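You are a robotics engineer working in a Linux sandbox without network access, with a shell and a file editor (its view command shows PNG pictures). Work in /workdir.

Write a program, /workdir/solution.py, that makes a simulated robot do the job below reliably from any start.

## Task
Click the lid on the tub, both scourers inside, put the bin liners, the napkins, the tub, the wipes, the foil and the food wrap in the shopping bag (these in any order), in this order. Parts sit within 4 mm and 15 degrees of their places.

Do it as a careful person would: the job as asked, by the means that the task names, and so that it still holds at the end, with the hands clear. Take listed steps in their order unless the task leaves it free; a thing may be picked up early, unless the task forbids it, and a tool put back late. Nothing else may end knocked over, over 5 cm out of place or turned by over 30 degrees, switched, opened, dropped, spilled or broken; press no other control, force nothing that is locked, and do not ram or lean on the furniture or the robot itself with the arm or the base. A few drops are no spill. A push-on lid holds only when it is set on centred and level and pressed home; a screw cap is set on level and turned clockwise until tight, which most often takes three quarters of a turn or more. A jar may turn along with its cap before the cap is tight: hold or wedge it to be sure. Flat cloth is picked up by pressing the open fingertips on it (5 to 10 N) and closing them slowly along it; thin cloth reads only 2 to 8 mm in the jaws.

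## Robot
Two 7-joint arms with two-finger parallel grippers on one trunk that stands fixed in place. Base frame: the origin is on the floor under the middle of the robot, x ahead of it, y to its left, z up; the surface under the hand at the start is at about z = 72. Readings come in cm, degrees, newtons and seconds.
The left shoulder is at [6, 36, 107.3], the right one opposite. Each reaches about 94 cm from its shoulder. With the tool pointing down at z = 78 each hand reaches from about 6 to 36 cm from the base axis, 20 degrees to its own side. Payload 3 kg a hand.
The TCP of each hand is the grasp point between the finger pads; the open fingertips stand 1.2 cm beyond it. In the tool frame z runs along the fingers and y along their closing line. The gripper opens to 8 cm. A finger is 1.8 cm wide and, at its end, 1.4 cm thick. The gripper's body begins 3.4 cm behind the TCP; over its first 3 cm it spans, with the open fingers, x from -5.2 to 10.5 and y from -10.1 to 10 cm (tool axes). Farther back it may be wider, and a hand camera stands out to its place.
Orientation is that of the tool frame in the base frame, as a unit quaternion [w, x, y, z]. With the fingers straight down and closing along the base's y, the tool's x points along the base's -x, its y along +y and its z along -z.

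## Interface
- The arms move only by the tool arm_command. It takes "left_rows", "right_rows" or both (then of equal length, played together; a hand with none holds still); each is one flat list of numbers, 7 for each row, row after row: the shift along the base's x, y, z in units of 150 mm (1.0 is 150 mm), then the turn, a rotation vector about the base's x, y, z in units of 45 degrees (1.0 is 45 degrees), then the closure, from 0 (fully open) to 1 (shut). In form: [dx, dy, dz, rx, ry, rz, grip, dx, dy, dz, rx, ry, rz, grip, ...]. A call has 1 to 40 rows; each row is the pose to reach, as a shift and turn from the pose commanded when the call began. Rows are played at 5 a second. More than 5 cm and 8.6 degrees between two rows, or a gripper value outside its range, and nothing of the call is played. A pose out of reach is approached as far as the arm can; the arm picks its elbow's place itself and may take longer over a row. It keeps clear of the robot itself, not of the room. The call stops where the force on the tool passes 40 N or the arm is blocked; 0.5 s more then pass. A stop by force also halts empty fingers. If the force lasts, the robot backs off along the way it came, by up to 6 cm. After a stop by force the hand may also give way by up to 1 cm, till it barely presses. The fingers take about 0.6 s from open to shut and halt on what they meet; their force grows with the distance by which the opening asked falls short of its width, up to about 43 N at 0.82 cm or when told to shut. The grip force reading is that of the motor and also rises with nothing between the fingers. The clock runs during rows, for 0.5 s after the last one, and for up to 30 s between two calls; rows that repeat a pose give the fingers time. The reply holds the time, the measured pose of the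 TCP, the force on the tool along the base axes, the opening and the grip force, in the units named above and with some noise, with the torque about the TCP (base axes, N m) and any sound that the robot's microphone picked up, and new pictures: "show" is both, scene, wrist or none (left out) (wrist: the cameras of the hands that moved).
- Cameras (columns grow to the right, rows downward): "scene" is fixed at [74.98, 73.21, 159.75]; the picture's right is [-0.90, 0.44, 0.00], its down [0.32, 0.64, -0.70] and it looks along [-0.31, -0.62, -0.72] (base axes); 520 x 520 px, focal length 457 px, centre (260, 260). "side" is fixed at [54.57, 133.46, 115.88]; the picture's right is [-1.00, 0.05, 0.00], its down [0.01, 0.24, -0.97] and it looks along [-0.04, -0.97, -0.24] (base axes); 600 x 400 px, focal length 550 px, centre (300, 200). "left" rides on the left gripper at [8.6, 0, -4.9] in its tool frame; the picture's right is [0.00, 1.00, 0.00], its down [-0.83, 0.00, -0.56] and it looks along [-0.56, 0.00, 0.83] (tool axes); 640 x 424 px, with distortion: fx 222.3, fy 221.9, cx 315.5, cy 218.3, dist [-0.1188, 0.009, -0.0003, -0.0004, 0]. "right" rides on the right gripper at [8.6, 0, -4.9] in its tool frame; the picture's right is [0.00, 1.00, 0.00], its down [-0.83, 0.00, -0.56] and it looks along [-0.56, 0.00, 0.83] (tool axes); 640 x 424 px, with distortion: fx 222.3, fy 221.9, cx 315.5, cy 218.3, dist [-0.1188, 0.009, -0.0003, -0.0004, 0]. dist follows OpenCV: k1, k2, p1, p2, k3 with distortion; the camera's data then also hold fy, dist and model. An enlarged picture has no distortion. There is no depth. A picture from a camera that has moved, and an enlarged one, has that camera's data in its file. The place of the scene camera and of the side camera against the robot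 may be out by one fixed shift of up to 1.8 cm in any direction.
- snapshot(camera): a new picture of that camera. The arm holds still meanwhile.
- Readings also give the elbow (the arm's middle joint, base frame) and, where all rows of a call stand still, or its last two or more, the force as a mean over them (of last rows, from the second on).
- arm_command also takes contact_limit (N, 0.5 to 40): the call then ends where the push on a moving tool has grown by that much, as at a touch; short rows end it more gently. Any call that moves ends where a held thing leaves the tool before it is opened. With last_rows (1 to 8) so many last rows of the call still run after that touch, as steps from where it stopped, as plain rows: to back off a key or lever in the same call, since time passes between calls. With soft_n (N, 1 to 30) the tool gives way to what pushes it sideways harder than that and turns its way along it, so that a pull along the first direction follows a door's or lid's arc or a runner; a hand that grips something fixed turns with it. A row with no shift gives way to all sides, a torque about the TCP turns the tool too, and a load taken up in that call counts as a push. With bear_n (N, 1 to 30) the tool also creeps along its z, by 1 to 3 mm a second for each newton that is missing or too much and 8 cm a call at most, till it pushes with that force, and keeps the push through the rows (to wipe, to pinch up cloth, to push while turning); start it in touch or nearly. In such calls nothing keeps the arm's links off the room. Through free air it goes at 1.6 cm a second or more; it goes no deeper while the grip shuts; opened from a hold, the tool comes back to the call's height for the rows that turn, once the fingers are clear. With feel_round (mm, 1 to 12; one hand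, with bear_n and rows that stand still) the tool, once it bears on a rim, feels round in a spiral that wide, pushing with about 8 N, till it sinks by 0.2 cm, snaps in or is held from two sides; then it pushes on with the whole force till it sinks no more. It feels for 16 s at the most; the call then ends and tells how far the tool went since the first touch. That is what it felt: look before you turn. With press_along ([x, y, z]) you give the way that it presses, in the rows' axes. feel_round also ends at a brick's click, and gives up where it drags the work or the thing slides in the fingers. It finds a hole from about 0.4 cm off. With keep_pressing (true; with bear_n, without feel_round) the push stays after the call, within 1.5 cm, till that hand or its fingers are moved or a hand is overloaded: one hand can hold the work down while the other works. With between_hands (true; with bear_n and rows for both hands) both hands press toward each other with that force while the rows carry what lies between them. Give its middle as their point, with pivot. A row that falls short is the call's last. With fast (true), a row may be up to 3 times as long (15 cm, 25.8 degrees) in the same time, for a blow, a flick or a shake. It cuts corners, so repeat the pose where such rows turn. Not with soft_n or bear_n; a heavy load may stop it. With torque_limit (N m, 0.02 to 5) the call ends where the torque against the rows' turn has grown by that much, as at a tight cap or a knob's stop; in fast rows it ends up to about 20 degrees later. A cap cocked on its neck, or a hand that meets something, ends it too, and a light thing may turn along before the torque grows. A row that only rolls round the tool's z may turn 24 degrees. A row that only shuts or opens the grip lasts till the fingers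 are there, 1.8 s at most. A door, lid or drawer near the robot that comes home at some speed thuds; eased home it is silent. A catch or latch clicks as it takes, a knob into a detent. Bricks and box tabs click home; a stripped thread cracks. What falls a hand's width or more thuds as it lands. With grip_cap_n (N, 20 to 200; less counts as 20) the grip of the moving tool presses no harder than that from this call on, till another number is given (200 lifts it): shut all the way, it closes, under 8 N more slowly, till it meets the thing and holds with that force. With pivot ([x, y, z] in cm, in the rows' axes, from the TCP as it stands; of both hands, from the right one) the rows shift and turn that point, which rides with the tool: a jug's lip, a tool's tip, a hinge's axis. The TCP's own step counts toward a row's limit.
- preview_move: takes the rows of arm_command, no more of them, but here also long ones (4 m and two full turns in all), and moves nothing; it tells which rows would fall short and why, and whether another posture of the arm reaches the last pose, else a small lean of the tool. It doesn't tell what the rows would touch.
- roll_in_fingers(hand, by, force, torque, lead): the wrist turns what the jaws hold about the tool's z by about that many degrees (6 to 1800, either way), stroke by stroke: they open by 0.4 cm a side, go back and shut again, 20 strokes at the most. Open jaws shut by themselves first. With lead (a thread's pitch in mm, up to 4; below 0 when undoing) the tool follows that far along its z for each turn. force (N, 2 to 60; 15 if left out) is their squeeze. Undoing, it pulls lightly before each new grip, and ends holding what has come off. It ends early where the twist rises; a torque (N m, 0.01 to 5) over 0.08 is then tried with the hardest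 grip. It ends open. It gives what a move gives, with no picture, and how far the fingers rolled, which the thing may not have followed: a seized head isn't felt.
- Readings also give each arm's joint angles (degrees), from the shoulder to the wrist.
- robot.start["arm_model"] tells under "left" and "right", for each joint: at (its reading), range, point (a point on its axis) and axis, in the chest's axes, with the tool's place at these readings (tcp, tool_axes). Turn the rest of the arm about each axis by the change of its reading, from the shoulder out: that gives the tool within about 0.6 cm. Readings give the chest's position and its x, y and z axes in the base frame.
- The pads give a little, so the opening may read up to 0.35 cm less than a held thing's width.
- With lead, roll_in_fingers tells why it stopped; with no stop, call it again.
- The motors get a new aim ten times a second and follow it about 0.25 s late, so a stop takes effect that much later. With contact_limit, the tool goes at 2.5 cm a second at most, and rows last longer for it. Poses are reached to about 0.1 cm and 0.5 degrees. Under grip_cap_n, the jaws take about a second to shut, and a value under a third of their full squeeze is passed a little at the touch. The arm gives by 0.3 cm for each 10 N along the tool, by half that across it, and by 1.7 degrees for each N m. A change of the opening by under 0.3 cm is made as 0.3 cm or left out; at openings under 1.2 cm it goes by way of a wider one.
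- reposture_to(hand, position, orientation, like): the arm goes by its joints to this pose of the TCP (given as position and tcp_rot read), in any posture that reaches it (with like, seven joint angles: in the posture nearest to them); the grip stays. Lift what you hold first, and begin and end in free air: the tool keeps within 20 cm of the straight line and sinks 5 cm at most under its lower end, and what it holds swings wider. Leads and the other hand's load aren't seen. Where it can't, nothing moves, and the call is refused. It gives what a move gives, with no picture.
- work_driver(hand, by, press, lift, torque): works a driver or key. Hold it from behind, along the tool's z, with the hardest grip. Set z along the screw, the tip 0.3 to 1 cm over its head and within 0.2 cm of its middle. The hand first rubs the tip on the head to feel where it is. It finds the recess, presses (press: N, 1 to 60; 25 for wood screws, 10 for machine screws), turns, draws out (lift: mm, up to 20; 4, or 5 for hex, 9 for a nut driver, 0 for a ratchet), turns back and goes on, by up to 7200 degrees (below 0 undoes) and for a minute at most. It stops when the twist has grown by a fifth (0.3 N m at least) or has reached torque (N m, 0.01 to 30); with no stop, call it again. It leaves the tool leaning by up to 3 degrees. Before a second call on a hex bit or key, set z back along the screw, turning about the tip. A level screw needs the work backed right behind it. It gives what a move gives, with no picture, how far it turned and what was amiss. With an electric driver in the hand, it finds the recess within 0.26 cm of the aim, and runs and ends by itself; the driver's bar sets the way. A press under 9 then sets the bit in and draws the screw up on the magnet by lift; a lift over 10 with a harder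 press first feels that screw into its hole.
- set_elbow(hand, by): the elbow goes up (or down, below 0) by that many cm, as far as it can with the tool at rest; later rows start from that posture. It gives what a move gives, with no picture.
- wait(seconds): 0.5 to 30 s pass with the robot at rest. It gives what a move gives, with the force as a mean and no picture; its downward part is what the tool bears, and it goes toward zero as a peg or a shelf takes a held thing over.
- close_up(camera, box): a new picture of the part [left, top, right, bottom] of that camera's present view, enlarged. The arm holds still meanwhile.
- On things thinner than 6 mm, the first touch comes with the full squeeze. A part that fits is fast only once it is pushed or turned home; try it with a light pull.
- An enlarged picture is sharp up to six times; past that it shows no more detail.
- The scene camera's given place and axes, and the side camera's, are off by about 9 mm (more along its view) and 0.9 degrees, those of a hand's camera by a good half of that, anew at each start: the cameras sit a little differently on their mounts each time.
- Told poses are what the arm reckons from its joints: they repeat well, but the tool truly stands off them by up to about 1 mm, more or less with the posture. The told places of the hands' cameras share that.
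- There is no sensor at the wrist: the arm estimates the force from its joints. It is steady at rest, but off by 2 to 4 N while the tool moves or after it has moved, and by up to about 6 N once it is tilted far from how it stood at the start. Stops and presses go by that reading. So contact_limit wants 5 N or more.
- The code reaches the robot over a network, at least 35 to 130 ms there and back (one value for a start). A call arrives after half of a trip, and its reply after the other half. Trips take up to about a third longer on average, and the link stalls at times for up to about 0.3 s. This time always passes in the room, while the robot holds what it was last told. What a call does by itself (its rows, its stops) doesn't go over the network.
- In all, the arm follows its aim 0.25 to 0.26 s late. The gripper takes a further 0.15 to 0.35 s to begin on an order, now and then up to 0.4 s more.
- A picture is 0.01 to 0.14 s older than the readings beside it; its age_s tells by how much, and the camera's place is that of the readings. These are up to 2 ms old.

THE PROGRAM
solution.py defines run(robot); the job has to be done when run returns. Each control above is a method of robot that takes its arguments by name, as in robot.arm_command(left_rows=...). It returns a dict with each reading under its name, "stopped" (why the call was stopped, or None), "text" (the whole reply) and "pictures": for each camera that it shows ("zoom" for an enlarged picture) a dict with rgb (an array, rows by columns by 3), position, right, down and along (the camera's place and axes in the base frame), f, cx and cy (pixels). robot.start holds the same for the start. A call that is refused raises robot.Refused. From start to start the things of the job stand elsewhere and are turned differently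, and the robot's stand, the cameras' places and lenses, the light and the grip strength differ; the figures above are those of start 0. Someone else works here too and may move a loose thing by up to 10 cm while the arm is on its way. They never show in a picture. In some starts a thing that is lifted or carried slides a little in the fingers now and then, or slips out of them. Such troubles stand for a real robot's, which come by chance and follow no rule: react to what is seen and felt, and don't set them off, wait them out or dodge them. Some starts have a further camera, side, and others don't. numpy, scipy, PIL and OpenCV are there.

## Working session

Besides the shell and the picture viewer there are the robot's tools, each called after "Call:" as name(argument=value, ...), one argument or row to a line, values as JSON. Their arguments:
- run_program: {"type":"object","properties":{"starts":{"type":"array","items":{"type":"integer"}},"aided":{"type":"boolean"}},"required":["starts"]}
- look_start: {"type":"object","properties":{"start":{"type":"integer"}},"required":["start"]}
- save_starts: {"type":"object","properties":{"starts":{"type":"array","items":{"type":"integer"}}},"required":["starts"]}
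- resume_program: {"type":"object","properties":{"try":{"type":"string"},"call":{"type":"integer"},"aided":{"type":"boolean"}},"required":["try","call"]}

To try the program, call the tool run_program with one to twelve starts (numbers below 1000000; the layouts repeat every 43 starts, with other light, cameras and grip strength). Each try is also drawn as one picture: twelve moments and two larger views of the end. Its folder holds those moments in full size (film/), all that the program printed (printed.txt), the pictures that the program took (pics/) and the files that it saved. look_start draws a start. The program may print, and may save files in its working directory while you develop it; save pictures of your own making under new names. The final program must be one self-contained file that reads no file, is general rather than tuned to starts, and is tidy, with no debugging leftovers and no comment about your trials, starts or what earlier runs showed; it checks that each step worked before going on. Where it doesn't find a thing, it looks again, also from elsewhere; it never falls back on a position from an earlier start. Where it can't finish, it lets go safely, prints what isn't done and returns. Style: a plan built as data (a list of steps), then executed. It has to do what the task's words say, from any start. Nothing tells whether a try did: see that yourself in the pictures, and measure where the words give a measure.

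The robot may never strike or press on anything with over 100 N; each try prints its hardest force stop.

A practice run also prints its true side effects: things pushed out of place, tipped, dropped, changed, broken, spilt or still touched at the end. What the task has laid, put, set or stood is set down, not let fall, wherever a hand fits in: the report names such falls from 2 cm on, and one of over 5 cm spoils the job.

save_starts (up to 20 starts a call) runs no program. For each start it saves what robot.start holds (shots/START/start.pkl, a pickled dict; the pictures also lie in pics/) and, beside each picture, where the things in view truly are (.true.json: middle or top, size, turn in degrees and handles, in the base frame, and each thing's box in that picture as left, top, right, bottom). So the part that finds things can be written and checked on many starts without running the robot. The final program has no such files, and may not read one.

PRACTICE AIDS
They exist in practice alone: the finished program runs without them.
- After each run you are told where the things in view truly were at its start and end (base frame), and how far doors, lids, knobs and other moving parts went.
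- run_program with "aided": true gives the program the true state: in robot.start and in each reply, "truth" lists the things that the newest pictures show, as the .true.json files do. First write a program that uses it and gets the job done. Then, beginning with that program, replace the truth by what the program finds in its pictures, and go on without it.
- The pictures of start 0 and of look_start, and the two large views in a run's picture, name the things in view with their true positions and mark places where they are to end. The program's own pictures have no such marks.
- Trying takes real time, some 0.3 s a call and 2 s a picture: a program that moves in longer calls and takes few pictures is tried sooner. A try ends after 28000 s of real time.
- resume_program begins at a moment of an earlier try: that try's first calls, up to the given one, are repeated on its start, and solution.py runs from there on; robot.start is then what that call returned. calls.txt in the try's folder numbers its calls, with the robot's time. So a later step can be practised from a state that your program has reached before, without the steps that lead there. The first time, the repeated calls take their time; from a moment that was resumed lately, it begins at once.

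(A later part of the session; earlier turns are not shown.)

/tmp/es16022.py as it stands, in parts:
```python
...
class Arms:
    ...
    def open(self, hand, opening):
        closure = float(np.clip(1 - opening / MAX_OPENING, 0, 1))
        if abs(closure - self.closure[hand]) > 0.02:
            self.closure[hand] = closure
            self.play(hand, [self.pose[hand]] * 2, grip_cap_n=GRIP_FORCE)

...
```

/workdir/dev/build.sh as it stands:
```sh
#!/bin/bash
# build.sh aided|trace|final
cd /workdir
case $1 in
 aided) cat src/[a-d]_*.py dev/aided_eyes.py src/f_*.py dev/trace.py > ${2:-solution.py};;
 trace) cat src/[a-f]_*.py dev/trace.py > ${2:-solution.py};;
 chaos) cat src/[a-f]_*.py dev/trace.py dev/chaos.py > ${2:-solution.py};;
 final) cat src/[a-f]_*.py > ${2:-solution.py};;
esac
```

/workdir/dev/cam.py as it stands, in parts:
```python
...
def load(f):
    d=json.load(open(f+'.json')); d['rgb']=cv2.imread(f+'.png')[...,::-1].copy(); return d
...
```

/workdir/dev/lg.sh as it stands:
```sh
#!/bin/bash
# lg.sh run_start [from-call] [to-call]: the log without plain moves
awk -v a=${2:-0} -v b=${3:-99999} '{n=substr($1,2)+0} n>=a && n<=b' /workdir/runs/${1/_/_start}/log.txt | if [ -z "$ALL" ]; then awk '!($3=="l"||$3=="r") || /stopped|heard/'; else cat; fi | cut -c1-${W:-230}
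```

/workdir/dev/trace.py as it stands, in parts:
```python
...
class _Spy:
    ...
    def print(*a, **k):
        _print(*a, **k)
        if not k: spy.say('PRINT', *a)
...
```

```bash
cd /workdir; cat dev/trace.py; cat dev/tumble.py; cat dev/resume.py; cat dev/ed.py; cat /tmp/nap.py
```

```text
# ---- development only: log of calls, pictures and beliefs
import pickle as _pickle, time as _time
class _Spy:
    def __init__(s, robot):
        s._r = robot; s.start = robot.start; s.Refused = robot.Refused; s.n = 0; s.shots = []; s.log = open('log.txt', 'w'); s.t = 0; s.job = None
    def __getattr__(s, name):
        f = getattr(s._r, name)
        def call(**k):
            s.n += 1
            try: r = f(**k)
            except s.Refused as e:
                s.say('REFUSED', name, e); raise
            s.t = r.get('time', s.t)
            if name == 'arm_command':
                h = 'left' if 'left_rows' in k else 'right'
                extra = [x[:160] for x in r['text'].split('\n') if not x.startswith(('left_', 'right_', 'time', 'chest', 'truth', 'stops so', 'left joints', 'right joints')) and 'joints allow' not in x]
                s.say(h[0], len(k[h + '_rows']) // 7, r[h + '_position'], 'F', r[h + '_contact_force'], 'w', r[h + '_grip_width'], 'ff', r[h + '_finger_force'], 'q', [round(x) for x in r[h + '_joint angles']], {a: b for a, b in k.items() if 'rows' not in a and 'cap' not in a} or '', *extra)
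            elif name == 'reposture_to':
                s.say('REPOSTURE', k['hand'], r[k['hand'] + '_joint angles'], r['stopped'])
            elif name == 'preview_move':
                if 'fall short' in r['text']: s.say('preview', r['text'][:300].replace('\n', ' | '))
            elif name in ('snapshot', 'close_up'):
                j = s.job; h = k['camera']
                s.shots.append(dict(n=s.n, t=s.t, hand=h, truth=r.get('truth'), step=s.step, pose=dict(vars(j.arms.pose[h])), width=j.arms.width(h),
                    load=j.load and (j.load.name, dict(vars(j.load.grip))), seated=dict(j.world.seated), packed={n: dict(vars(j.world.from_bag(x))) for n, x in j.world.packed.items()},
                    loose={n: dict(vars(x)) for n, x in j.world.loose.items()}, bag=j.world.bag and dict(vars(j.world.bag)), cam={a: b for a, b in list(r['pictures'].values())[0].items() if a != 'rgb'}))
            return r
        return call
    def say(s, *a):
        print(f'#{s.n} t={s.t}', *a, file=s.log, flush=True)
_run, _attempt, _print, _observe = run, Job.attempt, print, Eyes.observe
def _attempt2(self, action, *arguments):
    spy = self.arms.robot; spy.job = self; spy.step = action.__name__ + ' ' + str(list(arguments)); spy.say('=====', spy.step)
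    return _attempt(self, action, *arguments)
Job.attempt = _attempt2
def _observe2(self, hand, load=None, picture=None):
    w = self.world; state = lambda: {**w.loose, **{'@' + n: x for n, x in w.packed.items()}, 'bag': w.bag, 'table': w.table}
    before = state(); dr = w.drooping; g = load and load.grip; t = _time.process_time(); r = _observe(self, hand, load, picture); spy = self.robot; out = []
    truth = (spy.shots[-1]['truth'] if not picture else None) or []
    for n, x in state().items():
        if x is before.get(n) or (x and before.get(n) and np.linalg.norm(x.centre - before[n].centre) < .05 and x.doubt == before[n].doubt): continue
        if n[0] == '@': x = w.from_bag(x)
        key = {'lid': 'tub lid', 'closed tub': 'tub', 'first scourer': 'steel scourer', 'second scourer': 'steel scourer', 'bag': 'shopping bag'}.get(n.strip('@'), n.strip('@'))
        e = min([np.linalg.norm((x.centre - q['centre'] + ([.7, 0, 0] if n == 'bag' else 0))[:2]) for q in truth if q['name'] == key], default=None)
        out.append(f"{n[:8]} " + ('LOST' if x.doubt == LOST else f"({x.centre[0]:.1f},{x.centre[1]:.1f},{x.yaw:.0f}) d{x.doubt:.2f}" + ('' if e is None else f" e{e:.2f}" + '!!' * bool(e > .5 + x.doubt))))
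    spy.say(f'seen {_time.process_time() - t:.1f}s', '; '.join(out), dict(w.seated) if not w.covered and w.seated else '', f'droop {w.drooping}' if w.drooping != dr else '', f'GRIP {g.along} -> {load.grip.along:.2f}' if load and load.grip is not g else '')
    if not picture:
        spy.shots[-1].update(mount=np.median(self.mountings[hand] or [np.zeros(4)], axis=0), table=w.table and dict(vars(w.table)), covered=w.covered); _pickle.dump(spy.shots, open('shots.pkl', 'wb'))
    return r
Eyes.observe = _observe2
def _moved(self, hand, name):
    known = self.world.loose[name]; f = self.look(hand).track(name, known); s = self.robot.shots[-1]
    s.update(mount=np.median(self.mountings[hand] or [np.zeros(4)], axis=0), table=dict(vars(self.world.table)), covered=self.world.covered)
    d = np.linalg.norm(f.solid.centre - known.centre)
    self.robot.say('LASTLOOK', name, f'| merit {f.merit:.2f} seen {f.seen:.2f} doubt {f.solid.doubt:.2f} shift {d:.2f}')
    return f.merit < POOR_MATCH or f.is_sure and d > 0.9
Eyes.has_moved = _moved
def _wrap(cls, name, fmt):
    f = getattr(cls, name)
    def g(self, *a, **k):
        t = _time.process_time(); r = f(self, *a, **k); self.arms.robot.say(name, f'{_time.process_time() - t:.1f}s', fmt(a, r)); return r
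    setattr(cls, name, g)
def _p(p): return f'{p.at.round(1)} y{p.yaw:.0f} p{p.pitch:.0f} r{p.roll:.0f}'
def _w(w): return w and f'{w.hand} c{w.cost:.1f} {_p(w.end)} o{w.opening:.1f} {w.grip and round(w.grip.along, 2)} step{(w.hover.at - w.end.at)[:2].round(1)}'
_wrap(Planner, 'transfer', lambda a, r: f'{a[0]} {_w(r)}')
_wrap(Planner, 'placement', lambda a, r: f'{a[0]} {_w(r)}')
_wrap(Planner, 'shove', lambda a, r: f'{a[0]} {r and _w(r[0])} {r and r[1].round(1)}')
_wrap(Planner, 'free_spots', lambda a, r: f'{a[0]} {a[2]} {len(r)}')
_wrap(Planner, 'handle_arc', lambda a, r: r and f'{r[0]} {_p(r[1][1])} {_p(r[1][-2])}')
_wrap(Planner, 'viewpoint', lambda a, r: r and f'{r[0]} {_p(r[1])}')
def run(robot):
    global print
    spy = _Spy(robot)
    def print(*a, **k):
        _print(*a, **k)
        if not k: spy.say('PRINT', *a)
    _run(spy)
    _print('end', spy.t)

# ---- development only: drops a thing rolled over, to see it on its other faces
_bring0 = Job.bring; _tumbles = Counter()
def _bring(self, goals):
    name, hand, a = self.load.name, self.arms.working, self.arms
    if _tumbles[name] < TUMBLE.get(name, 0) and goals() and goals()[0].in_bag:
        _tumbles[name] += 1
        here = self.load.grip.held(self.load.solid, a.pose[hand]); a.leave()
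        for g in self.planner.free_spots(name, here, (hand,)):
            if gap(g.solid.surface(), self.world.obstacles(name)) < 4.9 or not self.world.on_table(g.solid, 8.0): continue
            for flip, roll in product((0, 180), (TUMBLE_ROLL,)):
                p = Pose(g.solid.centre * [1, 1, 0] + 81.5 * UP, g.solid.yaw + flip, 0.0, roll * self.load.facing).wound(hand)
                hi = replace(p, roll=0.0).level_with(98.0); mid = p.level_with(98.0)
                if p.strain(hand) < .9 and gap(self.planner.swept(hand, between(mid, p) + [mid], 8.0), self.world.obstacles() + self.world.handles()) > 1.0 and a.can_follow(hand, [hi, mid, p]):
                    a.go(hand, hi, mid, p); a.open(hand, 8.0); a.go(hand, mid, hi); print('TUMBLE', name, p.at.round()); raise Setback('tumbled')
    return _bring0(self, goals)
Job.bring = _bring
# resume.py RUN_START CALL ['python code run before the plan, with job'] [until-step-title]: builds solution.py that goes on from that shot
import sys,os,pickle,numpy as np
d,k=sys.argv[1],int(sys.argv[2]); code=sys.argv[3] if len(sys.argv)>3 else 'pass'; until=sys.argv[4] if len(sys.argv)>4 else None
S=pickle.load(open(f"/workdir/runs/{d.replace('_','_start')}/shots.pkl",'rb')); s=[x for x in S if x['n']<=k][-1]
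s={a:b for a,b in s.items() if a not in('truth','cam')}; s['mounts']={x['hand']:x['mount'] for x in S if 'mount' in x}
os.system('/workdir/dev/build.sh trace')
body='\n'.join('        '+l for l in code.split('\n'))
open('/workdir/solution.py','a').write(f'''
_S = _pickle.loads({pickle.dumps(s)!r})
def _run(robot):
    job = Job(robot); w = job.world; s = _S; robot.job = job; robot.step = 'resume'
    w.table = Solid(**s['table']); w.bag = Solid(**s['bag']); w.loose = {{n: Solid(**x) for n, x in s['loose'].items()}}; w.seated = dict(s['seated']); w.covered = s['covered']
    for n, x in s['packed'].items(): w.pack(n, Solid(**x))
    if w.covered and 'lid' not in w.loose: job.arms.sounds = ['snap']
    w.drooping = [] if w.packed else None
    job.arms.working = hand = s['hand']; arms = job.arms
    for h, m in s['mounts'].items(): job.eyes.mountings[h] = [m] * 5
    arms.closure[hand] = 1 - arms.width(hand) / 8
    if s['load']:
        n = s['load'][0]; job.load = Load(n, KINDS[n].at(0, 0, 0), Grip(**s['load'][1]))
        arms.closure[hand] = 1.0 if KINDS[n].squeeze is None else 1 - (KINDS[n].size[1] - KINDS[n].squeeze) / 8
    def drop(x, y, yaw=None, z=98.0):
        p = arms.pose[hand]; arms.go(hand, p.level_with(98.0))
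        arms.go(hand, replace(p, at=w.bag.outer([x, y, z - w.bag.centre[2]]), yaw=p.yaw if yaw is None else nearest_turn(yaw, p.yaw, 180)))
        arms.open(hand, 8.0); arms.go(hand, arms.pose[hand].level_with(99.0)); job.attempt(Job.recover)
    if True:
{body}
    plan = PLAN if not {until!r} else PLAN[:1 + [x.title for x in PLAN].index({until!r})]
    undone = job.carry_out(plan)
    job.attempt(Job.withdraw)
    print('Not done: ' + '; '.join(step.title for step in undone) if undone else 'Done.')
''')
print('resume at',s['n'],s['step'],'load',s['load'])
def sub(p,a,b,new):
    s=open(p).read(); i=s.index(a); j=s.index(b,i) if b else len(s); open(p,'w').write(s[:i]+new+s[j:])
def rep(p,a,b):
    s=open(p).read(); assert a in s,(p,a); open(p,'w').write(s.replace(a,b))
G,W,P,A,E,J=['/workdir/src/'+n+'.py' for n in('a_geometry','b_world','c_planner','d_arms','e_eyes','f_job')]
NOVIS=1
exec(open('/workdir/dev/vis.py').read())
class FA:
    working='right'; pose=dict(READY)
    def can_follow(s,h,p): return True
w=World(); w.bag=BAG.at(62.0,6.2,0); w.table=TABLE.at(72.5,6,0)
for n,(x,y,yaw,b) in {'food wrap':(61.3,.7,36,72.1),'bin liners':(58.3,14.9,45,72.1),'foil':(60.4,8.6,44,72.1),'wipes':(61.7,2.9,float(sys.argv[1]),76.2)}.items(): w.pack(n,KINDS[n].at(x,y,yaw,b))
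w.loose['napkins']=KINDS['napkins'].at(70.4,-21.5,-71)
P=Planner(w,FA())
for anyw in(False,True):
    G=P.bag_goals('napkins',anyw); print('anywhere',anyw,len(G))
    for g in G[:6]: print('   goal',w.bag.inner(g.solid.centre),g.solid.yaw,round(g.cost,2))
    for h in SHOULDERS:
        for pitch in(0,15,-15):
            for way in islice(P.ways_to_put('napkins',h,Grip(0,.7,pitch),G),1): print(' ',h,pitch,round(way.cost,2),w.bag.inner(way.goal.solid.centre),way.goal.solid.yaw,round(way.goal.cost,2))
    t=P.transfer('napkins',G); print(' transfer',t and (t.hand,t.cost,t.grip))
```

```bash
cd /workdir; ALL=1 W=260 dev/lg.sh 075_34567 300 375
```

```text
#300 t=480.4 viewpoint 0.0s left [ 40.1 -14.9 112.1] y-150 p0 r0
#301 t=482.6 l 5 [40.17, -14.89, 112.13] F [-1.2, -0.6, 1.5] w 5.89 ff 0.0 q [33, 10, 26, 99, -5, 72, -90] 
#302 t=482.6 seen 0.3s napkins (71.2,-36.4,42) d0.43 e0.05  droop [] 
#302 t=482.6 ===== put_in_bag ['foil']
#304 t=482.6 preview right hand would fall short: row 8, 9, 10, 11 (row 8: the arm would meet the other arm; short by 15.9 cm and 56.0 degrees; another posture of the arm reaches the last pose)
#305 t=489.2 l 23 [31.99, 48.05, 134.0] F [0.1, -0.5, 1.1] w 5.89 ff 0.1 q [-12, -42, -7, 116, -5, 106, -18] 
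#306 t=489.2 transfer 0.9s foil right c2.5 [ 29.8 -51.   75.3] y-93 p0 r0 o6.8 1.2 step[8. 0.]
#307 t=492.9 r 15 [37.82, -51.07, 97.94] F [0.6, 1.6, -1.3] w 0.64 ff 0.1 q [-43, -28, 19, 160, 12, 48, 59] 
#308 t=494.7 r 2 [37.8, -51.02, 97.96] F [0.4, 0.9, -1.5] w 8.0 ff 0.1 q [-43, -28, 19, 160, 12, 47, 59] 
#309 t=494.7 seen 0.4s wipes (53.1,-60.6,163) d0.33 e0.26   
#311 t=494.7 transfer 0.1s foil right c2.0 [ 29.7 -51.1  75.3] y-93 p0 r0 o6.8 1.2 step[8. 0.]
#312 t=497.2 r 6 [37.7, -51.06, 82.53] F [0.2, 0.3, -1.6] w 8.0 ff 0.1 q [-48, 2, 22, 165, -3, 14, 70] 
#313 t=497.2 seen 0.3s    
#315 t=497.2 transfer 0.1s foil right c1.9 [ 29.8 -51.1  75.3] y-93 p0 r0 o6.8 1.2 step[8. 0.]
#316 t=498.6 r 1 [37.71, -51.09, 82.54] F [0.5, -0.1, -1.3] w 8.0 ff 0.0 q [-48, 2, 22, 165, -3, 13, 70] 
#317 t=500.9 r 2 [37.79, -51.06, 82.54] F [1.0, -0.8, -1.4] w 6.79 ff 0.0 q [-48, 2, 22, 164, -3, 13, 70] 
#318 t=502.4 r 5 [29.75, -51.02, 78.9] F [1.9, 0.2, -1.5] w 6.79 ff 0.0 q [-43, 6, 2, 174, -28, 0, 80] 
#319 t=502.4 LASTLOOK foil | merit 0.72 seen 0.53 doubt 0.47 shift 0.18
#320 t=505.6 r 12 [29.72, -51.16, 75.32] F [0.1, -0.5, 0.0] w 6.79 ff 0.0 q [-25, 17, -15, 170, -30, -8, 84] {'contact_limit': 8}
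#321 t=508.6 r 4 [29.68, -51.16, 75.33] F [0.6, 0.0, -1.9] w 4.09 ff 20.5 q [-25, 17, -15, 171, -30, -8, 84] 
#322 t=509.8 r 3 [29.83, -51.07, 78.85] F [0.5, -1.8, -2.7] w 4.09 ff 20.3 q [-48, 6, 7, 173, -28, 1, 81] 
#323 t=511.6 r 6 [37.72, -51.06, 82.53] F [0.7, 0.2, -2.7] w 4.09 ff 20.2 q [-57, 2, 30, 165, -5, 13, 72] 
#324 t=513.4 r 6 [37.76, -51.01, 97.94] F [0.4, 0.1, -2.6] w 4.09 ff 20.5 q [-50, -30, 27, 160, 17, 48, 55] 
#324 t=513.4 free_spots 2.1s foil ('right',) 80
#326 t=517.4 r 17 [38.14, -48.06, 98.0] F [1.3, 0.9, -1.6] w 3.31 ff 0.1 q [-54, -13, 38, 142, -2, 76, 71]  heard: thud stopped in row 7 (right hand): the held thing left the tool; the commanded pose is now the measured one
#326 t=517.4 PRINT Setback: the right hand stopped: stopped in row 7 (right hand): the held thing left the tool; the commanded pose is now the measured one
#326 t=517.4 ===== recover []
#327 t=519.0 r 2 [38.14, -48.06, 98.02] F [0.5, 0.3, -0.7] w 8.0 ff 0.1 q [-54, -13, 38, 142, -2, 76, 71] 
#328 t=519.0 seen 0.5s wipes (53.2,-60.6,163) d0.33 e0.25; foil (32.3,-47.2,97) d0.24 e0.18   
#328 t=519.0 ===== fold_handle_out []
#329 t=519.0 viewpoint 0.0s right [ 42.7 -15.5 112.1] y-60 p0 r0
#330 t=522.1 r 9 [42.65, -15.46, 112.09] F [0.8, -1.3, -1.8] w 8.0 ff 0.0 q [-25, -36, 45, 135, 26, 74, 67] 
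#331 t=522.1 seen 0.5s napkins (71.2,-36.5,42) d0.43 e0.10; bag (41.7,-14.1,-0) d0.30 e0.64  droop [] 
#331 t=522.1 ===== put_in_bag ['foil']
#333 t=522.1 transfer 0.7s foil right c1.5 [ 32.3 -47.2  75.3] y-83 p0 r0 o6.8 0.0 step[8. 0.]
#334 t=526.0 r 9 [40.25, -47.23, 98.0] F [0.0, 0.6, -1.5] w 8.0 ff 0.0 q [-45, -29, 29, 159, 18, 48, 51] 
#335 t=526.0 seen 0.4s napkins (71.2,-36.6,42) d0.43 e0.16   
#337 t=526.0 transfer 0.1s foil right c1.5 [ 32.2 -47.1  75.3] y-83 p0 r0 o6.8 0.0 step[8. 0.]
#338 t=528.5 r 6 [40.33, -47.12, 82.51] F [0.9, -0.8, -0.8] w 8.0 ff 0.0 q [-54, 4, 34, 163, -9, 14, 72] 
#339 t=528.5 seen 0.5s    
#341 t=528.5 transfer 0.1s foil right c1.4 [ 32.3 -47.1  75.3] y-84 p0 r0 o6.8 0.0 step[8. 0.]
#342 t=530.2 r 1 [40.22, -47.16, 82.54] F [0.4, 0.3, -1.4] w 8.0 ff 0.1 q [-54, 4, 34, 163, -9, 15, 72] 
#343 t=532.0 r 2 [40.22, -47.16, 82.54] F [0.4, 0.3, -1.4] w 6.79 ff 0.0 q [-54, 4, 34, 163, -9, 15, 72] 
#344 t=533.6 r 5 [32.25, -47.09, 78.89] F [-0.2, 0.3, -2.3] w 6.79 ff 0.0 q [-45, 7, 10, 172, -37, 1, 86] 
#345 t=536.6 r 12 [32.24, -47.1, 75.33] F [1.3, -0.3, -1.1] w 6.79 ff 0.0 q [-18, 19, -18, 166, -58, -7, 106] {'contact_limit': 8}
#346 t=540.0 r 4 [32.22, -47.1, 75.33] F [1.0, -0.4, -1.1] w 4.09 ff 20.4 q [-18, 19, -19, 166, -58, -7, 106] 
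#347 t=541.2 r 3 [32.25, -47.12, 78.85] F [1.6, -0.9, -4.4] w 4.09 ff 20.3 q [-45, 7, 11, 172, -37, 2, 87] 
#348 t=542.9 r 6 [40.27, -47.14, 82.47] F [-1.2, -0.2, -1.8] w 4.09 ff 20.3 q [-53, 4, 33, 163, -8, 14, 71] 
#349 t=542.9 placement 0.0s foil right c0.5 [ 41.7 -13.3  75.6] y42 p0 r0 o4.9 0.0 step[0. 0.]
#350 t=544.9 r 6 [40.26, -47.12, 98.04] F [0.1, 1.8, -2.3] w 4.12 ff 0.0 q [-46, -29, 30, 159, 19, 48, 51] 
#351 t=545.4 r 19 [40.19, -46.95, 98.05] F [0.7, 0.6, -1.5] w 3.22 ff 0.0 q [-46, -29, 30, 159, 19, 48, 50]  heard: thud stopped in row 1 (right hand): the held thing left the tool; the commanded pose is now the measured one
#351 t=545.4 PRINT Setback: the right hand stopped: stopped in row 1 (right hand): the held thing left the tool; the commanded pose is now the measured one
#351 t=545.4 ===== recover []
#352 t=547.1 r 2 [40.19, -46.95, 98.05] F [0.7, 0.4, -1.6] w 7.95 ff 0.1 q [-46, -29, 30, 159, 19, 48, 50] 
#353 t=547.1 seen 0.9s foil (39.0,-46.9,94) d0.23 e0.15   
#353 t=547.1 ===== put_in_bag ['wipes']
#353 t=547.1 transfer 0.7s wipes None
#355 t=547.1 transfer 0.8s wipes right c10.4 [ 53.1 -60.6  74. ] y163 p-15 r0 o8.0 0.0 step[0. 0.]
#356 t=554.9 r 22 [47.94, -55.04, 97.98] F [-0.9, -0.6, -2.5] w 7.95 ff 0.1 q [-25, -7, -2, 142, 12, 46, -100] 
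#357 t=558.5 r 15 [53.14, -60.62, 98.05] F [1.1, 0.1, -2.8] w 7.95 ff 0.1 q [-25, 11, -2, 116, -2, 68, -188] 
#358 t=558.5 seen 0.1s wipes (53.3,-60.5,163) d0.22 e0.11   
#360 t=558.5 transfer 0.0s wipes right c10.2 [ 53.3 -60.5  74. ] y163 p-15 r0 o8.0 0.0 step[0. 0.]
#361 t=560.6 r 6 [53.25, -60.56, 81.23] F [0.3, 0.3, -0.1] w 7.95 ff 0.0 q [-28, 28, 2, 118, -5, 48, -186] 
#362 t=560.6 seen 0.4s wipes (53.4,-60.6,163) d0.15 e0.13   
#364 t=560.6 transfer 0.0s wipes right c10.1 [ 53.4 -60.6  74. ] y163 p-15 r0 o8.0 0.0 step[0. 0.]
#365 t=562.1 r 1 [53.26, -60.56, 81.19] F [0.8, 0.5, -1.7] w 7.95 ff 0.1 q [-28, 28, 1, 119, -5, 47, -186] 
#366 t=563.3 r 3 [53.43, -60.54, 77.62] F [0.4, 0.4, -2.1] w 7.95 ff 0.0 q [-28, 33, 2, 118, -5, 44, -186] 
#367 t=563.3 LASTLOOK wipes | merit 0.77 seen 1.00 doubt 0.16 shift 0.09
#368 t=566.4 r 12 [53.42, -60.67, 73.98] F [0.2, -0.6, -1.5] w 7.95 ff 0.1 q [-29, 38, 2, 116, -5, 41, -186] {'contact_limit': 8}
#369 t=569.1 r 2 [53.43, -60.69, 73.97] F [0.4, -0.4, -1.6] w 6.44 ff 0.0 q [-29, 38, 2, 116, -6, 41, -186] 
#370 t=571.3 r 2 [53.44, -60.68, 73.97] F [0.4, -0.2, -1.5] w 4.73 ff 4.9 q [-28, 38, 2, 116, -6, 41, -186] 
#371 t=572.5 r 3 [53.34, -60.69, 77.57] F [0.3, -0.1, -3.6] w 4.73 ff 4.1 q [-29, 33, 2, 118, -6, 44, -186] 
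#372 t=573.7 r 3 [53.32, -60.44, 81.24] F [1.0, -1.0, -3.0] w 4.73 ff 4.1 q [-29, 28, 3, 119, -5, 48, -186] 
#373 t=573.7 placement 0.0s wipes right c9.1 [ 43.3 -19.7  78.5] y-17 p-15 r0 o6.6 0.0 step[0. 0.]
#374 t=575.6 r 6 [53.3, -60.57, 97.95] F [-0.8, 0.6, -2.3] w 4.73 ff 3.9 q [-30, 12, 4, 115, -3, 68, -188]  stopped in row 6 (right hand): the held thing left the tool; the commanded pose is now the measured one
#375 t=576.4 r 1 [53.31, -60.55, 97.99] F [-0.3, 0.5, -2.0] w 4.73 ff 4.0 q [-30, 12, 4, 115, -3, 68, -188] 
```

```bash
cd /workdir; ALL=1 W=260 dev/lg.sh 075_81 251 300; ls runs/075_start81 runs/075_start34567
```

```text
#251 t=356.2 seen 0.3s napkins (71.5,-36.4,42) d0.43 e0.26; wipes (53.1,-60.7,163) d0.36 e0.38; bag (41.9,-13.9,0) d0.30 e0.86!!  droop [] 
#251 t=356.2 ===== put_in_bag ['foil']
#253 t=356.2 preview right hand would fall short: row 8, 9, 10, 11 (row 8: the arm would meet the other arm; short by 16.3 cm and 57.0 degrees; another posture of the arm reaches the last pose)
#254 t=362.4 l 22 [32.16, 46.6, 133.56] F [0.8, 0.0, 0.0] w 5.9 ff 0.1 q [-5, -44, -9, 117, -6, 106, -16] 
#255 t=363.2 l 1 [32.03, 48.08, 133.99] F [1.1, 0.0, -0.6] w 5.9 ff 0.1 q [-6, -43, -10, 116, -7, 106, -15] 
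#256 t=363.2 transfer 0.7s foil right c2.8 [ 29.6 -50.9  75.3] y-93 p0 r0 o6.8 1.2 step[8. 0.]
#257 t=366.8 r 15 [37.61, -50.93, 97.94] F [0.3, 1.0, 1.9] w 4.87 ff 0.0 q [-38, -28, 13, 161, 9, 47, 62] 
#258 t=368.2 r 2 [37.61, -50.9, 98.01] F [0.0, 0.6, 1.2] w 7.97 ff 0.1 q [-38, -28, 13, 161, 9, 47, 62] 
#259 t=368.2 seen 0.4s wipes (53.0,-60.5,162) d0.34 e0.36   
#261 t=368.2 transfer 0.1s foil right c2.2 [ 29.7 -50.9  75.3] y-93 p0 r0 o6.8 1.2 step[8. 0.]
#262 t=370.6 r 6 [37.73, -50.93, 82.53] F [1.3, 0.6, 2.5] w 7.97 ff 0.1 q [-42, 2, 16, 164, -4, 14, 71] 
#263 t=370.6 seen 0.3s foil (29.8,-49.7,87) d0.23 e0.05   
#265 t=370.6 transfer 0.0s foil right c2.1 [ 29.7 -50.9  75.3] y-93 p0 r0 o6.8 1.2 step[8. 0.]
#266 t=371.9 r 1 [37.7, -50.93, 82.43] F [0.6, -0.4, 1.4] w 7.97 ff 0.0 q [-42, 2, 16, 165, -2, 13, 69] 
#267 t=373.2 r 2 [37.7, -50.93, 82.44] F [0.7, -0.5, 1.3] w 6.84 ff 0.0 q [-42, 2, 16, 165, -2, 13, 69] 
#268 t=374.8 r 5 [29.76, -50.89, 78.99] F [0.0, -0.7, 0.7] w 6.84 ff 0.1 q [-50, 6, 8, 173, -32, 1, 84] 
#269 t=374.8 LASTLOOK foil | merit 0.79 seen 0.68 doubt 0.31 shift 0.24
#270 t=377.9 r 12 [29.72, -51.04, 75.23] F [0.7, 1.7, 1.8] w 6.84 ff 0.1 q [-24, 18, -19, 170, -40, -9, 91] {'contact_limit': 8}
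#271 t=380.5 r 4 [29.73, -51.06, 75.23] F [-0.3, -0.2, 3.2] w 4.13 ff 17.7 q [-24, 18, -19, 170, -40, -9, 91] 
#272 t=381.6 r 3 [29.66, -50.92, 78.91] F [0.2, -0.2, 1.0] w 4.13 ff 18.1 q [-49, 6, 6, 173, -34, 2, 85] 
#273 t=383.6 r 6 [37.4, -50.82, 82.36] F [0.3, 1.3, 1.0] w 1.97 ff 0.1 q [-56, 2, 30, 165, -5, 13, 71]  stopped in row 6 (right hand): the held thing left the tool; the commanded pose is now the measured one
#273 t=383.6 PRINT Setback: the right hand stopped: stopped in row 6 (right hand): the held thing left the tool; the commanded pose is now the measured one
#273 t=383.6 ===== recover []
#274 t=385.2 r 2 [37.39, -50.82, 82.35] F [0.2, 1.4, 0.9] w 6.84 ff 0.1 q [-56, 2, 30, 165, -5, 13, 71] 
#275 t=386.9 r 6 [37.72, -50.89, 98.04] F [0.4, -0.1, 2.0] w 6.84 ff 0.1 q [-48, -30, 25, 160, 16, 48, 56] 
#276 t=388.3 r 2 [37.7, -50.91, 98.02] F [0.7, -0.2, 0.0] w 7.99 ff 0.0 q [-48, -30, 24, 160, 16, 48, 55] 
#277 t=388.3 seen 0.7s wipes (53.0,-60.4,163) d0.34 e0.38; foil (35.1,-49.7,87) d0.24 e0.04   
#277 t=388.3 ===== fold_handle_out []
#278 t=388.3 viewpoint 0.0s right [ 42.8 -15.6 112.1] y-60 p0 r0
#279 t=391.8 r 10 [42.75, -15.5, 112.09] F [1.1, -0.2, 0.4] w 7.99 ff 0.1 q [-24, -36, 45, 135, 25, 74, 68] 
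#280 t=391.8 seen 0.3s napkins (71.3,-36.5,42) d0.43 e0.08; bag (41.4,-13.9,-0) d0.30 e0.45  droop [] 
#280 t=391.8 ===== put_in_bag ['foil']
#282 t=391.8 transfer 0.1s foil right c0.9 [ 35.1 -49.7  75.3] y-93 p0 r0 o6.8 0.0 step[0. 0.]
#283 t=395.1 r 10 [35.1, -49.71, 98.01] F [1.0, -1.2, 2.9] w 7.99 ff 0.1 q [-46, -36, 23, 165, 18, 50, 54] 
#284 t=395.1 seen 0.4s    
#286 t=395.1 transfer 0.0s foil right c0.8 [ 35.1 -49.7  75.3] y-93 p0 r0 o6.8 0.0 step[0. 0.]
#287 t=397.6 r 6 [35.19, -49.67, 82.54] F [1.0, 2.0, 2.9] w 7.99 ff 0.0 q [-56, -2, 31, 169, 3, 12, 66] 
#288 t=397.6 seen 0.3s foil (35.1,-49.8,87) d0.17 e0.06   
#290 t=397.6 transfer 0.0s foil right c0.8 [ 35.1 -49.8  75.3] y-93 p0 r0 o6.8 0.0 step[0. 0.]
#291 t=398.9 r 1 [35.07, -49.71, 82.44] F [1.6, 0.7, 1.1] w 7.99 ff 0.0 q [-55, -2, 31, 170, 5, 12, 64] 
#292 t=400.5 r 2 [35.1, -49.72, 82.44] F [1.2, 0.0, 1.8] w 6.79 ff 0.0 q [-55, -2, 31, 170, 5, 12, 65] 
#293 t=401.7 r 3 [35.06, -49.74, 78.89] F [-0.8, 2.3, 0.5] w 6.79 ff 0.1 q [-51, 9, 17, 167, -32, 5, 90] 
#294 t=404.6 r 12 [35.15, -49.74, 75.32] F [1.4, 1.0, 0.9] w 6.79 ff 0.0 q [-32, 19, -4, 162, -44, -2, 101] {'contact_limit': 8}
#295 t=407.0 r 4 [35.15, -49.74, 75.33] F [1.2, 2.3, 1.6] w 4.1 ff 19.4 q [-33, 19, -3, 163, -44, -2, 101] 
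#296 t=408.2 r 3 [35.12, -49.75, 78.92] F [1.0, 0.6, -1.9] w 4.1 ff 19.6 q [-50, 9, 16, 167, -31, 5, 90] 
#297 t=409.3 r 3 [35.07, -49.68, 82.44] F [0.9, 0.4, -0.4] w 4.1 ff 19.0 q [-60, -2, 36, 170, 4, 12, 65] 
#298 t=411.2 r 6 [35.09, -49.66, 98.0] F [1.2, 2.0, 1.7] w 4.1 ff 19.2 q [-51, -38, 28, 165, 22, 51, 52] 
#298 t=411.2 free_spots 1.8s foil ('right',) 80
#300 t=417.2 r 18 [39.62, -47.83, 81.5] F [-0.1, -0.1, -2.4] w 4.1 ff 19.6 q [-50, 41, 37, 119, -27, 95, 100] 
runs/075_start34567:
calls.txt
film
film.png
log.txt
pics
printed.txt
shots.pkl
solution.py

runs/075_start81:
calls.txt
film
film.png
log.txt
pics
printed.txt
shots.pkl
solution.py
```

```bash
cd /workdir; ALL=1 W=240 dev/lg.sh 075_90123 214 262; grep -n "bin line" runs/075_start90123/log.txt | head -20 | cut -c1-260
```

```text
#214 t=280.7 r 2 [43.0, -19.6, 76.92] F [0.0, -2.3, 0.6] w 4.92 ff 0.0 q [-10, 27, 36, 140, -59, 47, 41] 
#215 t=281.7 r 2 [42.91, -17.52, 78.01] F [-1.4, -1.7, 0.6] w 4.92 ff 0.1 q [-9, 27, 38, 139, -56, 48, 40] 
#216 t=283.7 r 7 [42.8, -17.44, 97.93] F [-0.5, -1.6, 0.1] w 4.92 ff 0.0 q [-14, -12, 48, 142, -14, 60, 4] 
#217 t=283.7 seen 0.9s wipes (52.9,-60.6,162) d0.36 e0.55; @food wr (43.3,-20.0,39) d0.24 e0.26   
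#218 t=283.7 viewpoint 0.0s right [ 43.2 -12.8 112.1] y30 p0 r0
#219 t=286.4 r 5 [43.29, -12.82, 112.12] F [-2.4, -0.4, 0.5] w 4.92 ff 0.1 q [-6, -25, 34, 133, 15, 70, -11] 
#220 t=286.4 seen 0.8s napkins (71.0,-36.6,41) d0.43 e0.32; bin line (76.9,5.4,100) d0.54 e0.36; wipes (52.9,-60.7,162) d0.36 e0.58; bag (41.6,-13.9,-0) d0.30 e0.62  droop [] 
#220 t=286.4 ===== put_in_bag ['bin liners']
#220 t=286.4 transfer 0.2s bin liners None
#221 t=286.4 viewpoint 0.0s right [72.6  2.9 97.1] y30 p0 r0
#222 t=290.4 r 10 [72.67, 2.92, 97.09] F [-1.7, -1.5, 0.6] w 4.92 ff 0.1 q [13, 53, 31, 58, -25, 75, 10] 
#223 t=290.4 seen 0.9s bin line (76.9,5.4,98) d0.26 e0.36   
#223 t=290.4 free_spots 4.9s bin liners ['left', 'right'] 80
#223 t=290.4 transfer 0.7s bin liners None
#224 t=290.4 preview left hand would fall short: row 1, 2, 3, 4, 5 (row 1: the arm would meet the other arm; short by 10.9 cm and 1.0 degrees; no clear posture reaches the last pose from here; it does with the tool turned by [4.0, -30.0, 0.
#225 t=307.7 r 18 [31.91, -47.99, 133.97] F [-2.4, -0.9, 0.2] w 4.92 ff 0.1 q [-28, -42, 1, 116, 2, 106, -27] 
#226 t=307.7 shove 6.4s bin liners left c0.0 [76.  11.5 76.4] y8 p0 r0 o0.5 None step[0. 0.] [ -2.4 -11.3   0. ]
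#227 t=311.9 l 17 [75.98, 11.55, 98.01] F [-0.5, -0.8, 0.0] w 7.99 ff 0.1 q [48, 50, -46, 70, 35, 74, 12] 
#228 t=316.4 l 2 [75.99, 11.51, 97.98] F [-0.1, 0.6, 0.7] w 0.55 ff 0.0 q [48, 50, -46, 70, 35, 74, 12] 
#229 t=319.0 l 10 [76.06, 11.44, 80.09] F [-1.0, -0.3, 0.8] w 0.55 ff 0.0 q [46, 64, -40, 73, 42, 58, 8] 
#230 t=321.2 l 12 [76.14, 11.49, 78.49] F [-0.6, 0.3, 1.3] w 0.55 ff 0.1 q [45, 65, -39, 72, 43, 57, 8] {'contact_limit': 8} stopped in row 8 (left hand): the force on the tool changed by as much as was asked; the commanded pose now lies on
#231 t=323.8 l 10 [75.87, 11.51, 98.0] F [-0.8, -0.5, -0.1] w 0.55 ff 0.0 q [48, 49, -45, 71, 34, 73, 12] 
#232 t=323.8 seen 0.9s bin line (77.1,5.5,98) d0.25 e0.28   
#232 t=323.8 transfer 0.3s bin liners None
#232 t=323.8 free_spots 5.1s bin liners ['left', 'right'] 80
#232 t=323.8 transfer 0.7s bin liners None
#233 t=323.8 shove 5.6s bin liners left c0.0 [76.2 11.7 76.4] y8 p0 r0 o0.5 None step[0. 0.] [ -2.4 -11.2   0. ]
#234 t=337.5 l 1 [76.25, 11.59, 97.95] F [-0.3, -0.1, 0.2] w 0.55 ff 0.0 q [48, 50, -45, 70, 34, 74, 12] 
#235 t=340.1 l 10 [76.26, 11.74, 80.07] F [0.1, 0.3, 0.4] w 0.55 ff 0.0 q [46, 63, -39, 73, 42, 58, 8] 
#236 t=343.3 l 12 [76.27, 11.66, 76.64] F [-1.6, 1.4, 4.9] w 0.55 ff 0.2 q [44, 67, -37, 70, 42, 56, 9] {'contact_limit': 8}
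#237 t=348.9 l 25 [73.81, 0.29, 76.42] F [0.1, -0.3, 4.4] w 0.55 ff 0.6 q [49, 72, -37, 60, 41, 60, 20] {'contact_limit': 10}
#238 t=350.5 l 5 [73.86, 0.94, 82.16] F [-1.0, -0.1, 0.1] w 0.55 ff 0.1 q [50, 65, -38, 64, 39, 63, 20] 
#239 t=352.3 l 6 [73.86, 0.9, 97.95] F [-1.3, -0.4, 0.7] w 0.55 ff 0.0 q [51, 54, -43, 60, 34, 77, 22] 
#240 t=352.3 seen 0.5s napkins (71.0,-36.6,42) d0.43 e0.26   
#240 t=352.3 transfer 4.6s bin liners None
#241 t=352.3 viewpoint 0.0s left [71.1 -3.7 97.1] y-210 p0 r0
#242 t=362.8 l 22 [72.04, -2.17, 97.42] F [-0.4, 0.5, -0.1] w 0.55 ff 0.2 q [44, 48, -23, 63, 18, 72, -116] 
#243 t=365.6 l 11 [71.14, -3.66, 97.13] F [0.2, -0.2, 0.6] w 0.55 ff 0.1 q [38, 47, -11, 64, 8, 70, -182] 
#244 t=365.6 seen 0.5s napkins (71.1,-36.5,42) d0.43 e0.14; bin line (77.2,-5.1,107) d0.22 e0.11   
#244 t=365.6 free_spots 13.9s bin liners ['left', 'right'] 80
#244 t=365.6 transfer 0.7s bin liners None
#244 t=365.6 shove 1.8s bin liners None None
#244 t=365.6 transfer 0.7s bin liners None
#244 t=365.6 PRINT Setback: no hand can get at the bin liners
#244 t=365.6 ===== recover []
#245 t=385.1 l 2 [71.11, -3.7, 97.09] F [-0.3, 0.3, 0.6] w 7.99 ff 0.0 q [38, 47, -11, 64, 8, 70, -182] 
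#246 t=385.1 seen 1.6s napkins (71.1,-36.4,42) d0.43 e0.08; bin line (77.2,-5.0,106) d0.22 e0.12   
#246 t=385.1 ===== put_in_bag ['bin liners']
#246 t=385.1 transfer 0.2s bin liners None
#247 t=385.1 preview right hand would fall short: row 1 (row 1: the arm would meet the other arm; short by 27.3 cm and 0.0 degrees; no clear posture reaches the last pose from here)
#248 t=392.4 l 22 [43.96, 32.19, 122.69] F [0.1, 0.5, -0.6] w 7.99 ff 0.1 q [32, -34, -19, 126, -11, 86, -48] 
#249 t=395.0 l 10 [32.07, 48.01, 134.03] F [0.1, -0.9, -1.3] w 7.99 ff 0.1 q [8, -45, -17, 116, -12, 108, -8] 
#250 t=395.0 viewpoint 0.0s right [72.3 -5.  97.1] y0 p0 r0
#251 t=399.9 r 17 [72.29, -5.07, 97.12] F [-1.5, 0.5, 0.3] w 4.92 ff 0.0 q [2, 43, 33, 76, -24, 67, 37] 
#252 t=399.9 seen 0.5s napkins (71.0,-36.5,42) d0.43 e0.28; bin line LOST   
#253 t=399.9 viewpoint 0.0s right [72.9 -7.4 97.1] y30 p0 r0
#254 t=403.1 r 6 [72.89, -7.35, 97.04] F [-1.3, -0.3, 0.6] w 4.92 ff 0.1 q [-4, 44, 39, 77, -28, 68, 8] 
#255 t=403.1 seen 1.2s    
#256 t=403.1 viewpoint 0.0s right [73.3 -5.1 97.1] y0 p0 r0
#257 t=406.3 r 6 [73.24, -5.15, 97.12] F [-1.2, -1.1, 1.0] w 4.92 ff 0.0 q [2, 45, 33, 73, -24, 69, 36] 
#258 t=406.3 seen 1.0s napkins (70.9,-36.6,42) d0.43 e0.40; bin line (78.5,-5.3,94) d0.26 e1.36!!   
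#258 t=406.3 free_spots 14.6s bin liners ['left', 'right'] 80
#258 t=406.3 transfer 0.6s bin liners None
#258 t=406.3 shove 1.0s bin liners None None
#258 t=406.3 transfer 0.6s bin liners None
#258 t=406.3 PRINT Setback: no hand can get at the bin liners
#258 t=406.3 ===== recover []
#259 t=425.6 r 2 [73.23, -5.15, 97.1] F [-1.4, -0.7, 1.1] w 7.99 ff 0.0 q [2, 45, 33, 73, -24, 69, 36] 
#260 t=425.6 seen 1.0s napkins (70.8,-36.7,42) d0.43 e0.49   
#260 t=425.6 ===== put_in_bag ['foil']
#262 t=425.6 transfer 0.8s foil right c2.6 [ 29.5 -51.   75.3] y-93 p0 r0 o6.8 1.2 step[8. 0.]
7:#4 t=7.4 seen 2.7s foil (29.4,-50.1,88) d0.81 e0.48; food wra (49.9,-56.0,123) d0.59 e13.39!!; napkins (70.7,-36.8,41) d0.56 e0.63; lid (56.4,26.2,38) d0.59 e0.77; bin line (77.6,5.2,87) d0.61 e0.78; first sc (30.2,13.8,11) d0.63 e0.16; bag (41.4,-14.3,-0) d
10:#7 t=12.6 seen 2.0s foil (29.6,-50.1,87) d0.31 e0.32; food wra (42.9,-44.9,-57) d0.33 e0.44; napkins (70.9,-36.9,40) d0.55 e0.57; bin line (77.6,5.2,86) d0.61 e0.84; wipes (52.8,-60.8,163) d0.41 e0.67   
13:#10 t=18.6 seen 1.4s lid (56.4,26.4,39) d0.41 e0.63; bin line (77.0,5.2,91) d0.61 e0.50; first sc (30.1,13.4,6) d0.32 e0.39; tub (42.9,11.7,23) d0.34 e0.40; second s (57.0,2.3,9) d0.45 e0.99!!   
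17:#13 t=22.3 seen 1.3s lid (56.4,26.6,38) d0.34 e0.45; bin line (76.6,5.2,94) d0.54 e0.61; tub (43.0,11.9,23) d0.23 e0.24; second s (57.6,2.8,7) d0.32 e0.28   
36:#31 t=40.9 seen 0.9s lid (56.5,26.5,38) d0.33 e0.50; bin line (76.6,5.2,95) d0.54 e0.66; tub (50.8,12.7,24) d0.24 e0.31; second s (57.7,2.5,7) d0.28 e0.44   
53:#50 t=62.0 seen 0.6s bin line (76.8,5.2,95) d0.54 e0.50; second s (57.8,2.7,8) d0.20 e0.20   
61:#58 t=71.6 seen 0.7s bin line (76.9,5.3,96) d0.54 e0.42; tub (50.0,12.0,60) d0.16 e0.20   
75:#74 t=89.3 seen 0.8s bin line (77.0,5.3,97) d0.54 e0.42; second s (57.8,2.8,6) d0.20 e0.14   
83:#82 t=98.9 seen 0.8s lid (56.6,26.6,38) d0.32 e0.43; bin line (76.9,5.3,98) d0.54 e0.41; tub (49.9,12.0,60) d0.16 e0.11 {'first scourer': 1}  
106:#107 t=133.1 seen 0.6s bin line (76.8,5.6,98) d0.54 e0.22 {'first scourer': 1}  
143:#145 t=176.2 seen 1.1s bin line (76.8,5.6,98) d0.54 e0.26; closed t (49.9,12.4,60) d0.17 e0.24   
216:#220 t=286.4 seen 0.8s napkins (71.0,-36.6,41) d0.43 e0.32; bin line (76.9,5.4,100) d0.54 e0.36; wipes (52.9,-60.7,162) d0.36 e0.58; bag (41.6,-13.9,-0) d0.30 e0.62  droop [] 
217:#220 t=286.4 ===== put_in_bag ['bin liners']
218:#220 t=286.4 transfer 0.2s bin liners None
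221:#223 t=290.4 seen 0.9s bin line (76.9,5.4,98) d0.26 e0.36   
222:#223 t=290.4 free_spots 4.9s bin liners ['left', 'right'] 80
223:#223 t=290.4 transfer 0.7s bin liners None
226:#226 t=307.7 shove 6.4s bin liners left c0.0 [76.  11.5 76.4] y8 p0 r0 o0.5 None step[0. 0.] [ -2.4 -11.3   0. ]
232:#232 t=323.8 seen 0.9s bin line (77.1,5.5,98) d0.25 e0.28   
233:#232 t=323.8 transfer 0.3s bin liners None
```

```bash
cd /workdir; python3 - <<'E'
import pickle,numpy as np
for r in ('075_start90123','075_start34567','075_start81'):
    S=pickle.load(open(f'runs/{r}/shots.pkl','rb'))
    for s in S:
        t=[q for q in (s['truth'] or []) if q['name']=='bin liners']
        if t and 'bin liners' in s['loose'] and ('liners' in s['step'] or s['n']<20):
            b=s['loose']['bin liners']; print(r,s['n'],np.round(t[0]['centre'],2),t[0].get('size'),t[0].get('turn'),t[0].get('yaw'),'| belief',b['centre'].round(2),round(b['yaw']),round(b['doubt'],2), 'edge', s.get('table') and round(s['table']['centre'][0]+27.5,2))
print(t)
E
```

```text
075_start90123 7 [77.   5.7 74.6] [5.2, 5.2, 8.5] None -172.0 | belief [77.63  5.25 74.6 ] 87 0.61 edge 78.87
075_start90123 10 [77.   5.7 74.6] [5.2, 5.2, 8.5] None -172.0 | belief [77.63  5.15 74.6 ] 86 0.61 edge 78.87
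075_start90123 13 [77.   5.7 74.6] [5.2, 5.2, 8.5] None -172.0 | belief [76.99  5.2  74.6 ] 91 0.61 edge 78.87
075_start90123 17 [77.   5.7 74.6] [5.2, 5.2, 8.5] None -172.0 | belief [76.61  5.23 74.6 ] 94 0.54 edge 78.87
075_start90123 223 [77.   5.7 74.6] [5.2, 5.2, 8.5] None -172.0 | belief [76.89  5.35 74.6 ] 100 0.54 edge 78.87
075_start90123 232 [77.3  5.7 74.6] [5.2, 5.2, 8.5] None 8.0 | belief [76.9   5.35 74.6 ] 98 0.26 edge 78.87
075_start90123 240 [77.1 -5.1 74.6] [5.2, 5.2, 8.5] None -163.0 | belief [74.69 -5.72 74.6 ] 98 1.0 edge 78.87
075_start90123 244 [77.1 -5.1 74.6] [5.2, 5.2, 8.5] None -163.0 | belief [74.69 -5.72 74.6 ] 98 1.0 edge 78.87
075_start90123 252 [77.1 -5.1 74.6] [5.2, 5.2, 8.5] None -163.0 | belief [77.16 -4.99 74.6 ] 106 1.0 edge 78.87
075_start90123 255 [77.1 -5.1 74.6] [5.2, 5.2, 8.5] None -163.0 | belief [78.18 -5.15 74.6 ] 104 inf edge 78.87
075_start90123 258 [77.1 -5.1 74.6] [5.2, 5.2, 8.5] None -163.0 | belief [78.18 -5.15 74.6 ] 104 inf edge 78.87
075_start90123 432 [77.1 -5.1 74.6] [5.2, 5.2, 8.5] None -163.0 | belief [77.28 -4.92 74.6 ] 95 0.57 edge 78.87
075_start90123 437 [77.1 -5.1 74.6] [5.2, 5.2, 8.5] None -163.0 | belief [78.45 -5.22 74.6 ] 97 1.0 edge 78.87
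075_start34567 16 [77.   5.7 74.6] [5.2, 5.2, 8.5] None -172.0 | belief [77.1   5.31 74.6 ] 95 0.84 edge 78.87
075_start34567 209 [77.   5.7 74.6] [5.2, 5.2, 8.5] None -172.0 | belief [76.95  5.44 74.6 ] 98 0.53 edge 78.87
075_start34567 220 [75.3 -5.4 74.6] [5.2, 5.2, 8.5] None 9.0 | belief [74.65 -5.66 74.6 ] 98 1.0 edge 78.87
075_start34567 231 [74.8  6.1 74.6] [5.2, 5.2, 8.5] None 7.0 | belief [73.36  6.03 74.6 ] 100 1.0 edge 78.87
075_start34567 238 [74.8  6.1 74.6] [5.2, 5.2, 8.5] None 7.0 | belief [74.85  6.04 74.6 ] 96 0.24 edge 78.87
075_start34567 242 [74.8  6.1 74.6] [5.2, 5.2, 8.5] None 7.0 | belief [74.79  6.16 74.6 ] 96 0.24 edge 78.87
075_start34567 248 [74.8  6.1 74.6] [5.2, 5.2, 8.5] None 7.0 | belief [74.73  6.19 74.6 ] 97 0.19 edge 78.87
075_start34567 263 [68.6  4.2 74.6] [5.2, 5.2, 8.5] None 0.0 | belief [69.72  4.29 74.6 ] 90 1.0 edge 78.87
075_start34567 272 [68.6  4.2 74.6] [5.2, 5.2, 8.5] None 0.0 | belief [68.56  4.34 74.6 ] 90 0.19 edge 78.87
075_start34567 276 [68.6  4.2 74.6] [5.2, 5.2, 8.5] None 0.0 | belief [68.55  4.34 74.6 ] 90 0.19 edge 78.87
075_start34567 282 [68.6  4.2 74.6] [5.2, 5.2, 8.5] None 0.0 | belief [68.55  4.3  74.6 ] 90 0.17 edge 78.87
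075_start81 8 [77.   5.7 74.6] [5.2, 5.2, 8.5] None -172.0 | belief [78.09  6.18 74.6 ] 86 0.6 edge 80.32
075_start81 11 [77.   5.7 74.6] [5.2, 5.2, 8.5] None -172.0 | belief [78.07  6.03 74.6 ] 86 0.6 edge 80.32
075_start81 14 [77.   5.7 74.6] [5.2, 5.2, 8.5] None -172.0 | belief [77.16  5.73 74.6 ] 92 0.6 edge 80.32
075_start81 18 [77.   5.7 74.6] [5.2, 5.2, 8.5] None -172.0 | belief [76.65  5.58 74.6 ] 94 0.54 edge 80.32
075_start81 207 [77.   5.7 74.6] [5.2, 5.2, 8.5] None -172.0 | belief [76.79  5.33 74.6 ] 98 0.54 edge 80.32
075_start81 216 [76.2 10.5 74.6] [5.2, 5.2, 8.5] None -178.0 | belief [74.35 11.18 74.6 ] 97 1.0 edge 80.32
075_start81 221 [76.2 10.5 74.6] [5.2, 5.2, 8.5] None -178.0 | belief [76.13 10.69 74.6 ] 93 0.25 edge 80.32
075_start81 225 [76.2 10.5 74.6] [5.2, 5.2, 8.5] None -178.0 | belief [76.13 10.69 74.6 ] 93 0.25 edge 80.32
075_start81 231 [76.2 10.5 74.6] [5.2, 5.2, 8.5] None -178.0 | belief [76.16 10.59 74.6 ] 92 0.17 edge 80.32
[{'name': 'bin liners', 'centre': [37.4, -4.2, 74.6], 'size': [5.2, 5.2, 8.5], 'yaw': 132.0, 'tilt': 90, 'foot_top_z': [71.6, 77.6]}]
```

```bash
cd /workdir; python3 dev/resume.py 075_90123 223 "
def truth():
    job.eyes.observe(hand); t=[q for q in robot.shots[-1]['truth'] if q['name']=='bin liners']; print('liners', t and (t[0]['centre'], t[0]['yaw']), w.loose['bin liners'].centre.round(2))
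arms.go(hand, arms.pose[hand].level_with(98.0)); arms.use('left'); hand='left'
for depth in (0.25, 0.4):
    L=w.loose['bin liners']; back=heading(L.yaw-90)
    p=Pose(L.centre, L.yaw-90, -15).wound(hand); f=p.fingers(3.0); low=f[f[:,2].argmin()]
    p=p.shifted(UP*(L.top-depth-low[2]) + back*(2.2-(low-L.centre)@back))
    arms.go(hand, p.level_with(98.0)); arms.open(hand,3.0); arms.go(hand,p.shifted(3*UP)); print('down',arms.feel(hand,p), p.at)
    for i in range(4):
        print('stroke',arms.feel(hand,p.shifted(-back*2.0*(i+1)),step=0.5,force=20), arms.reply[hand+'_contact_force'])
    arms.go(hand, arms.pose[hand].shifted(3*UP)); arms.go(hand, arms.pose[hand].level_with(96.0)); arms.open(hand,8.0); truth()
return
"
```

```text
resume at 223 put_in_bag ['bin liners'] load None
```

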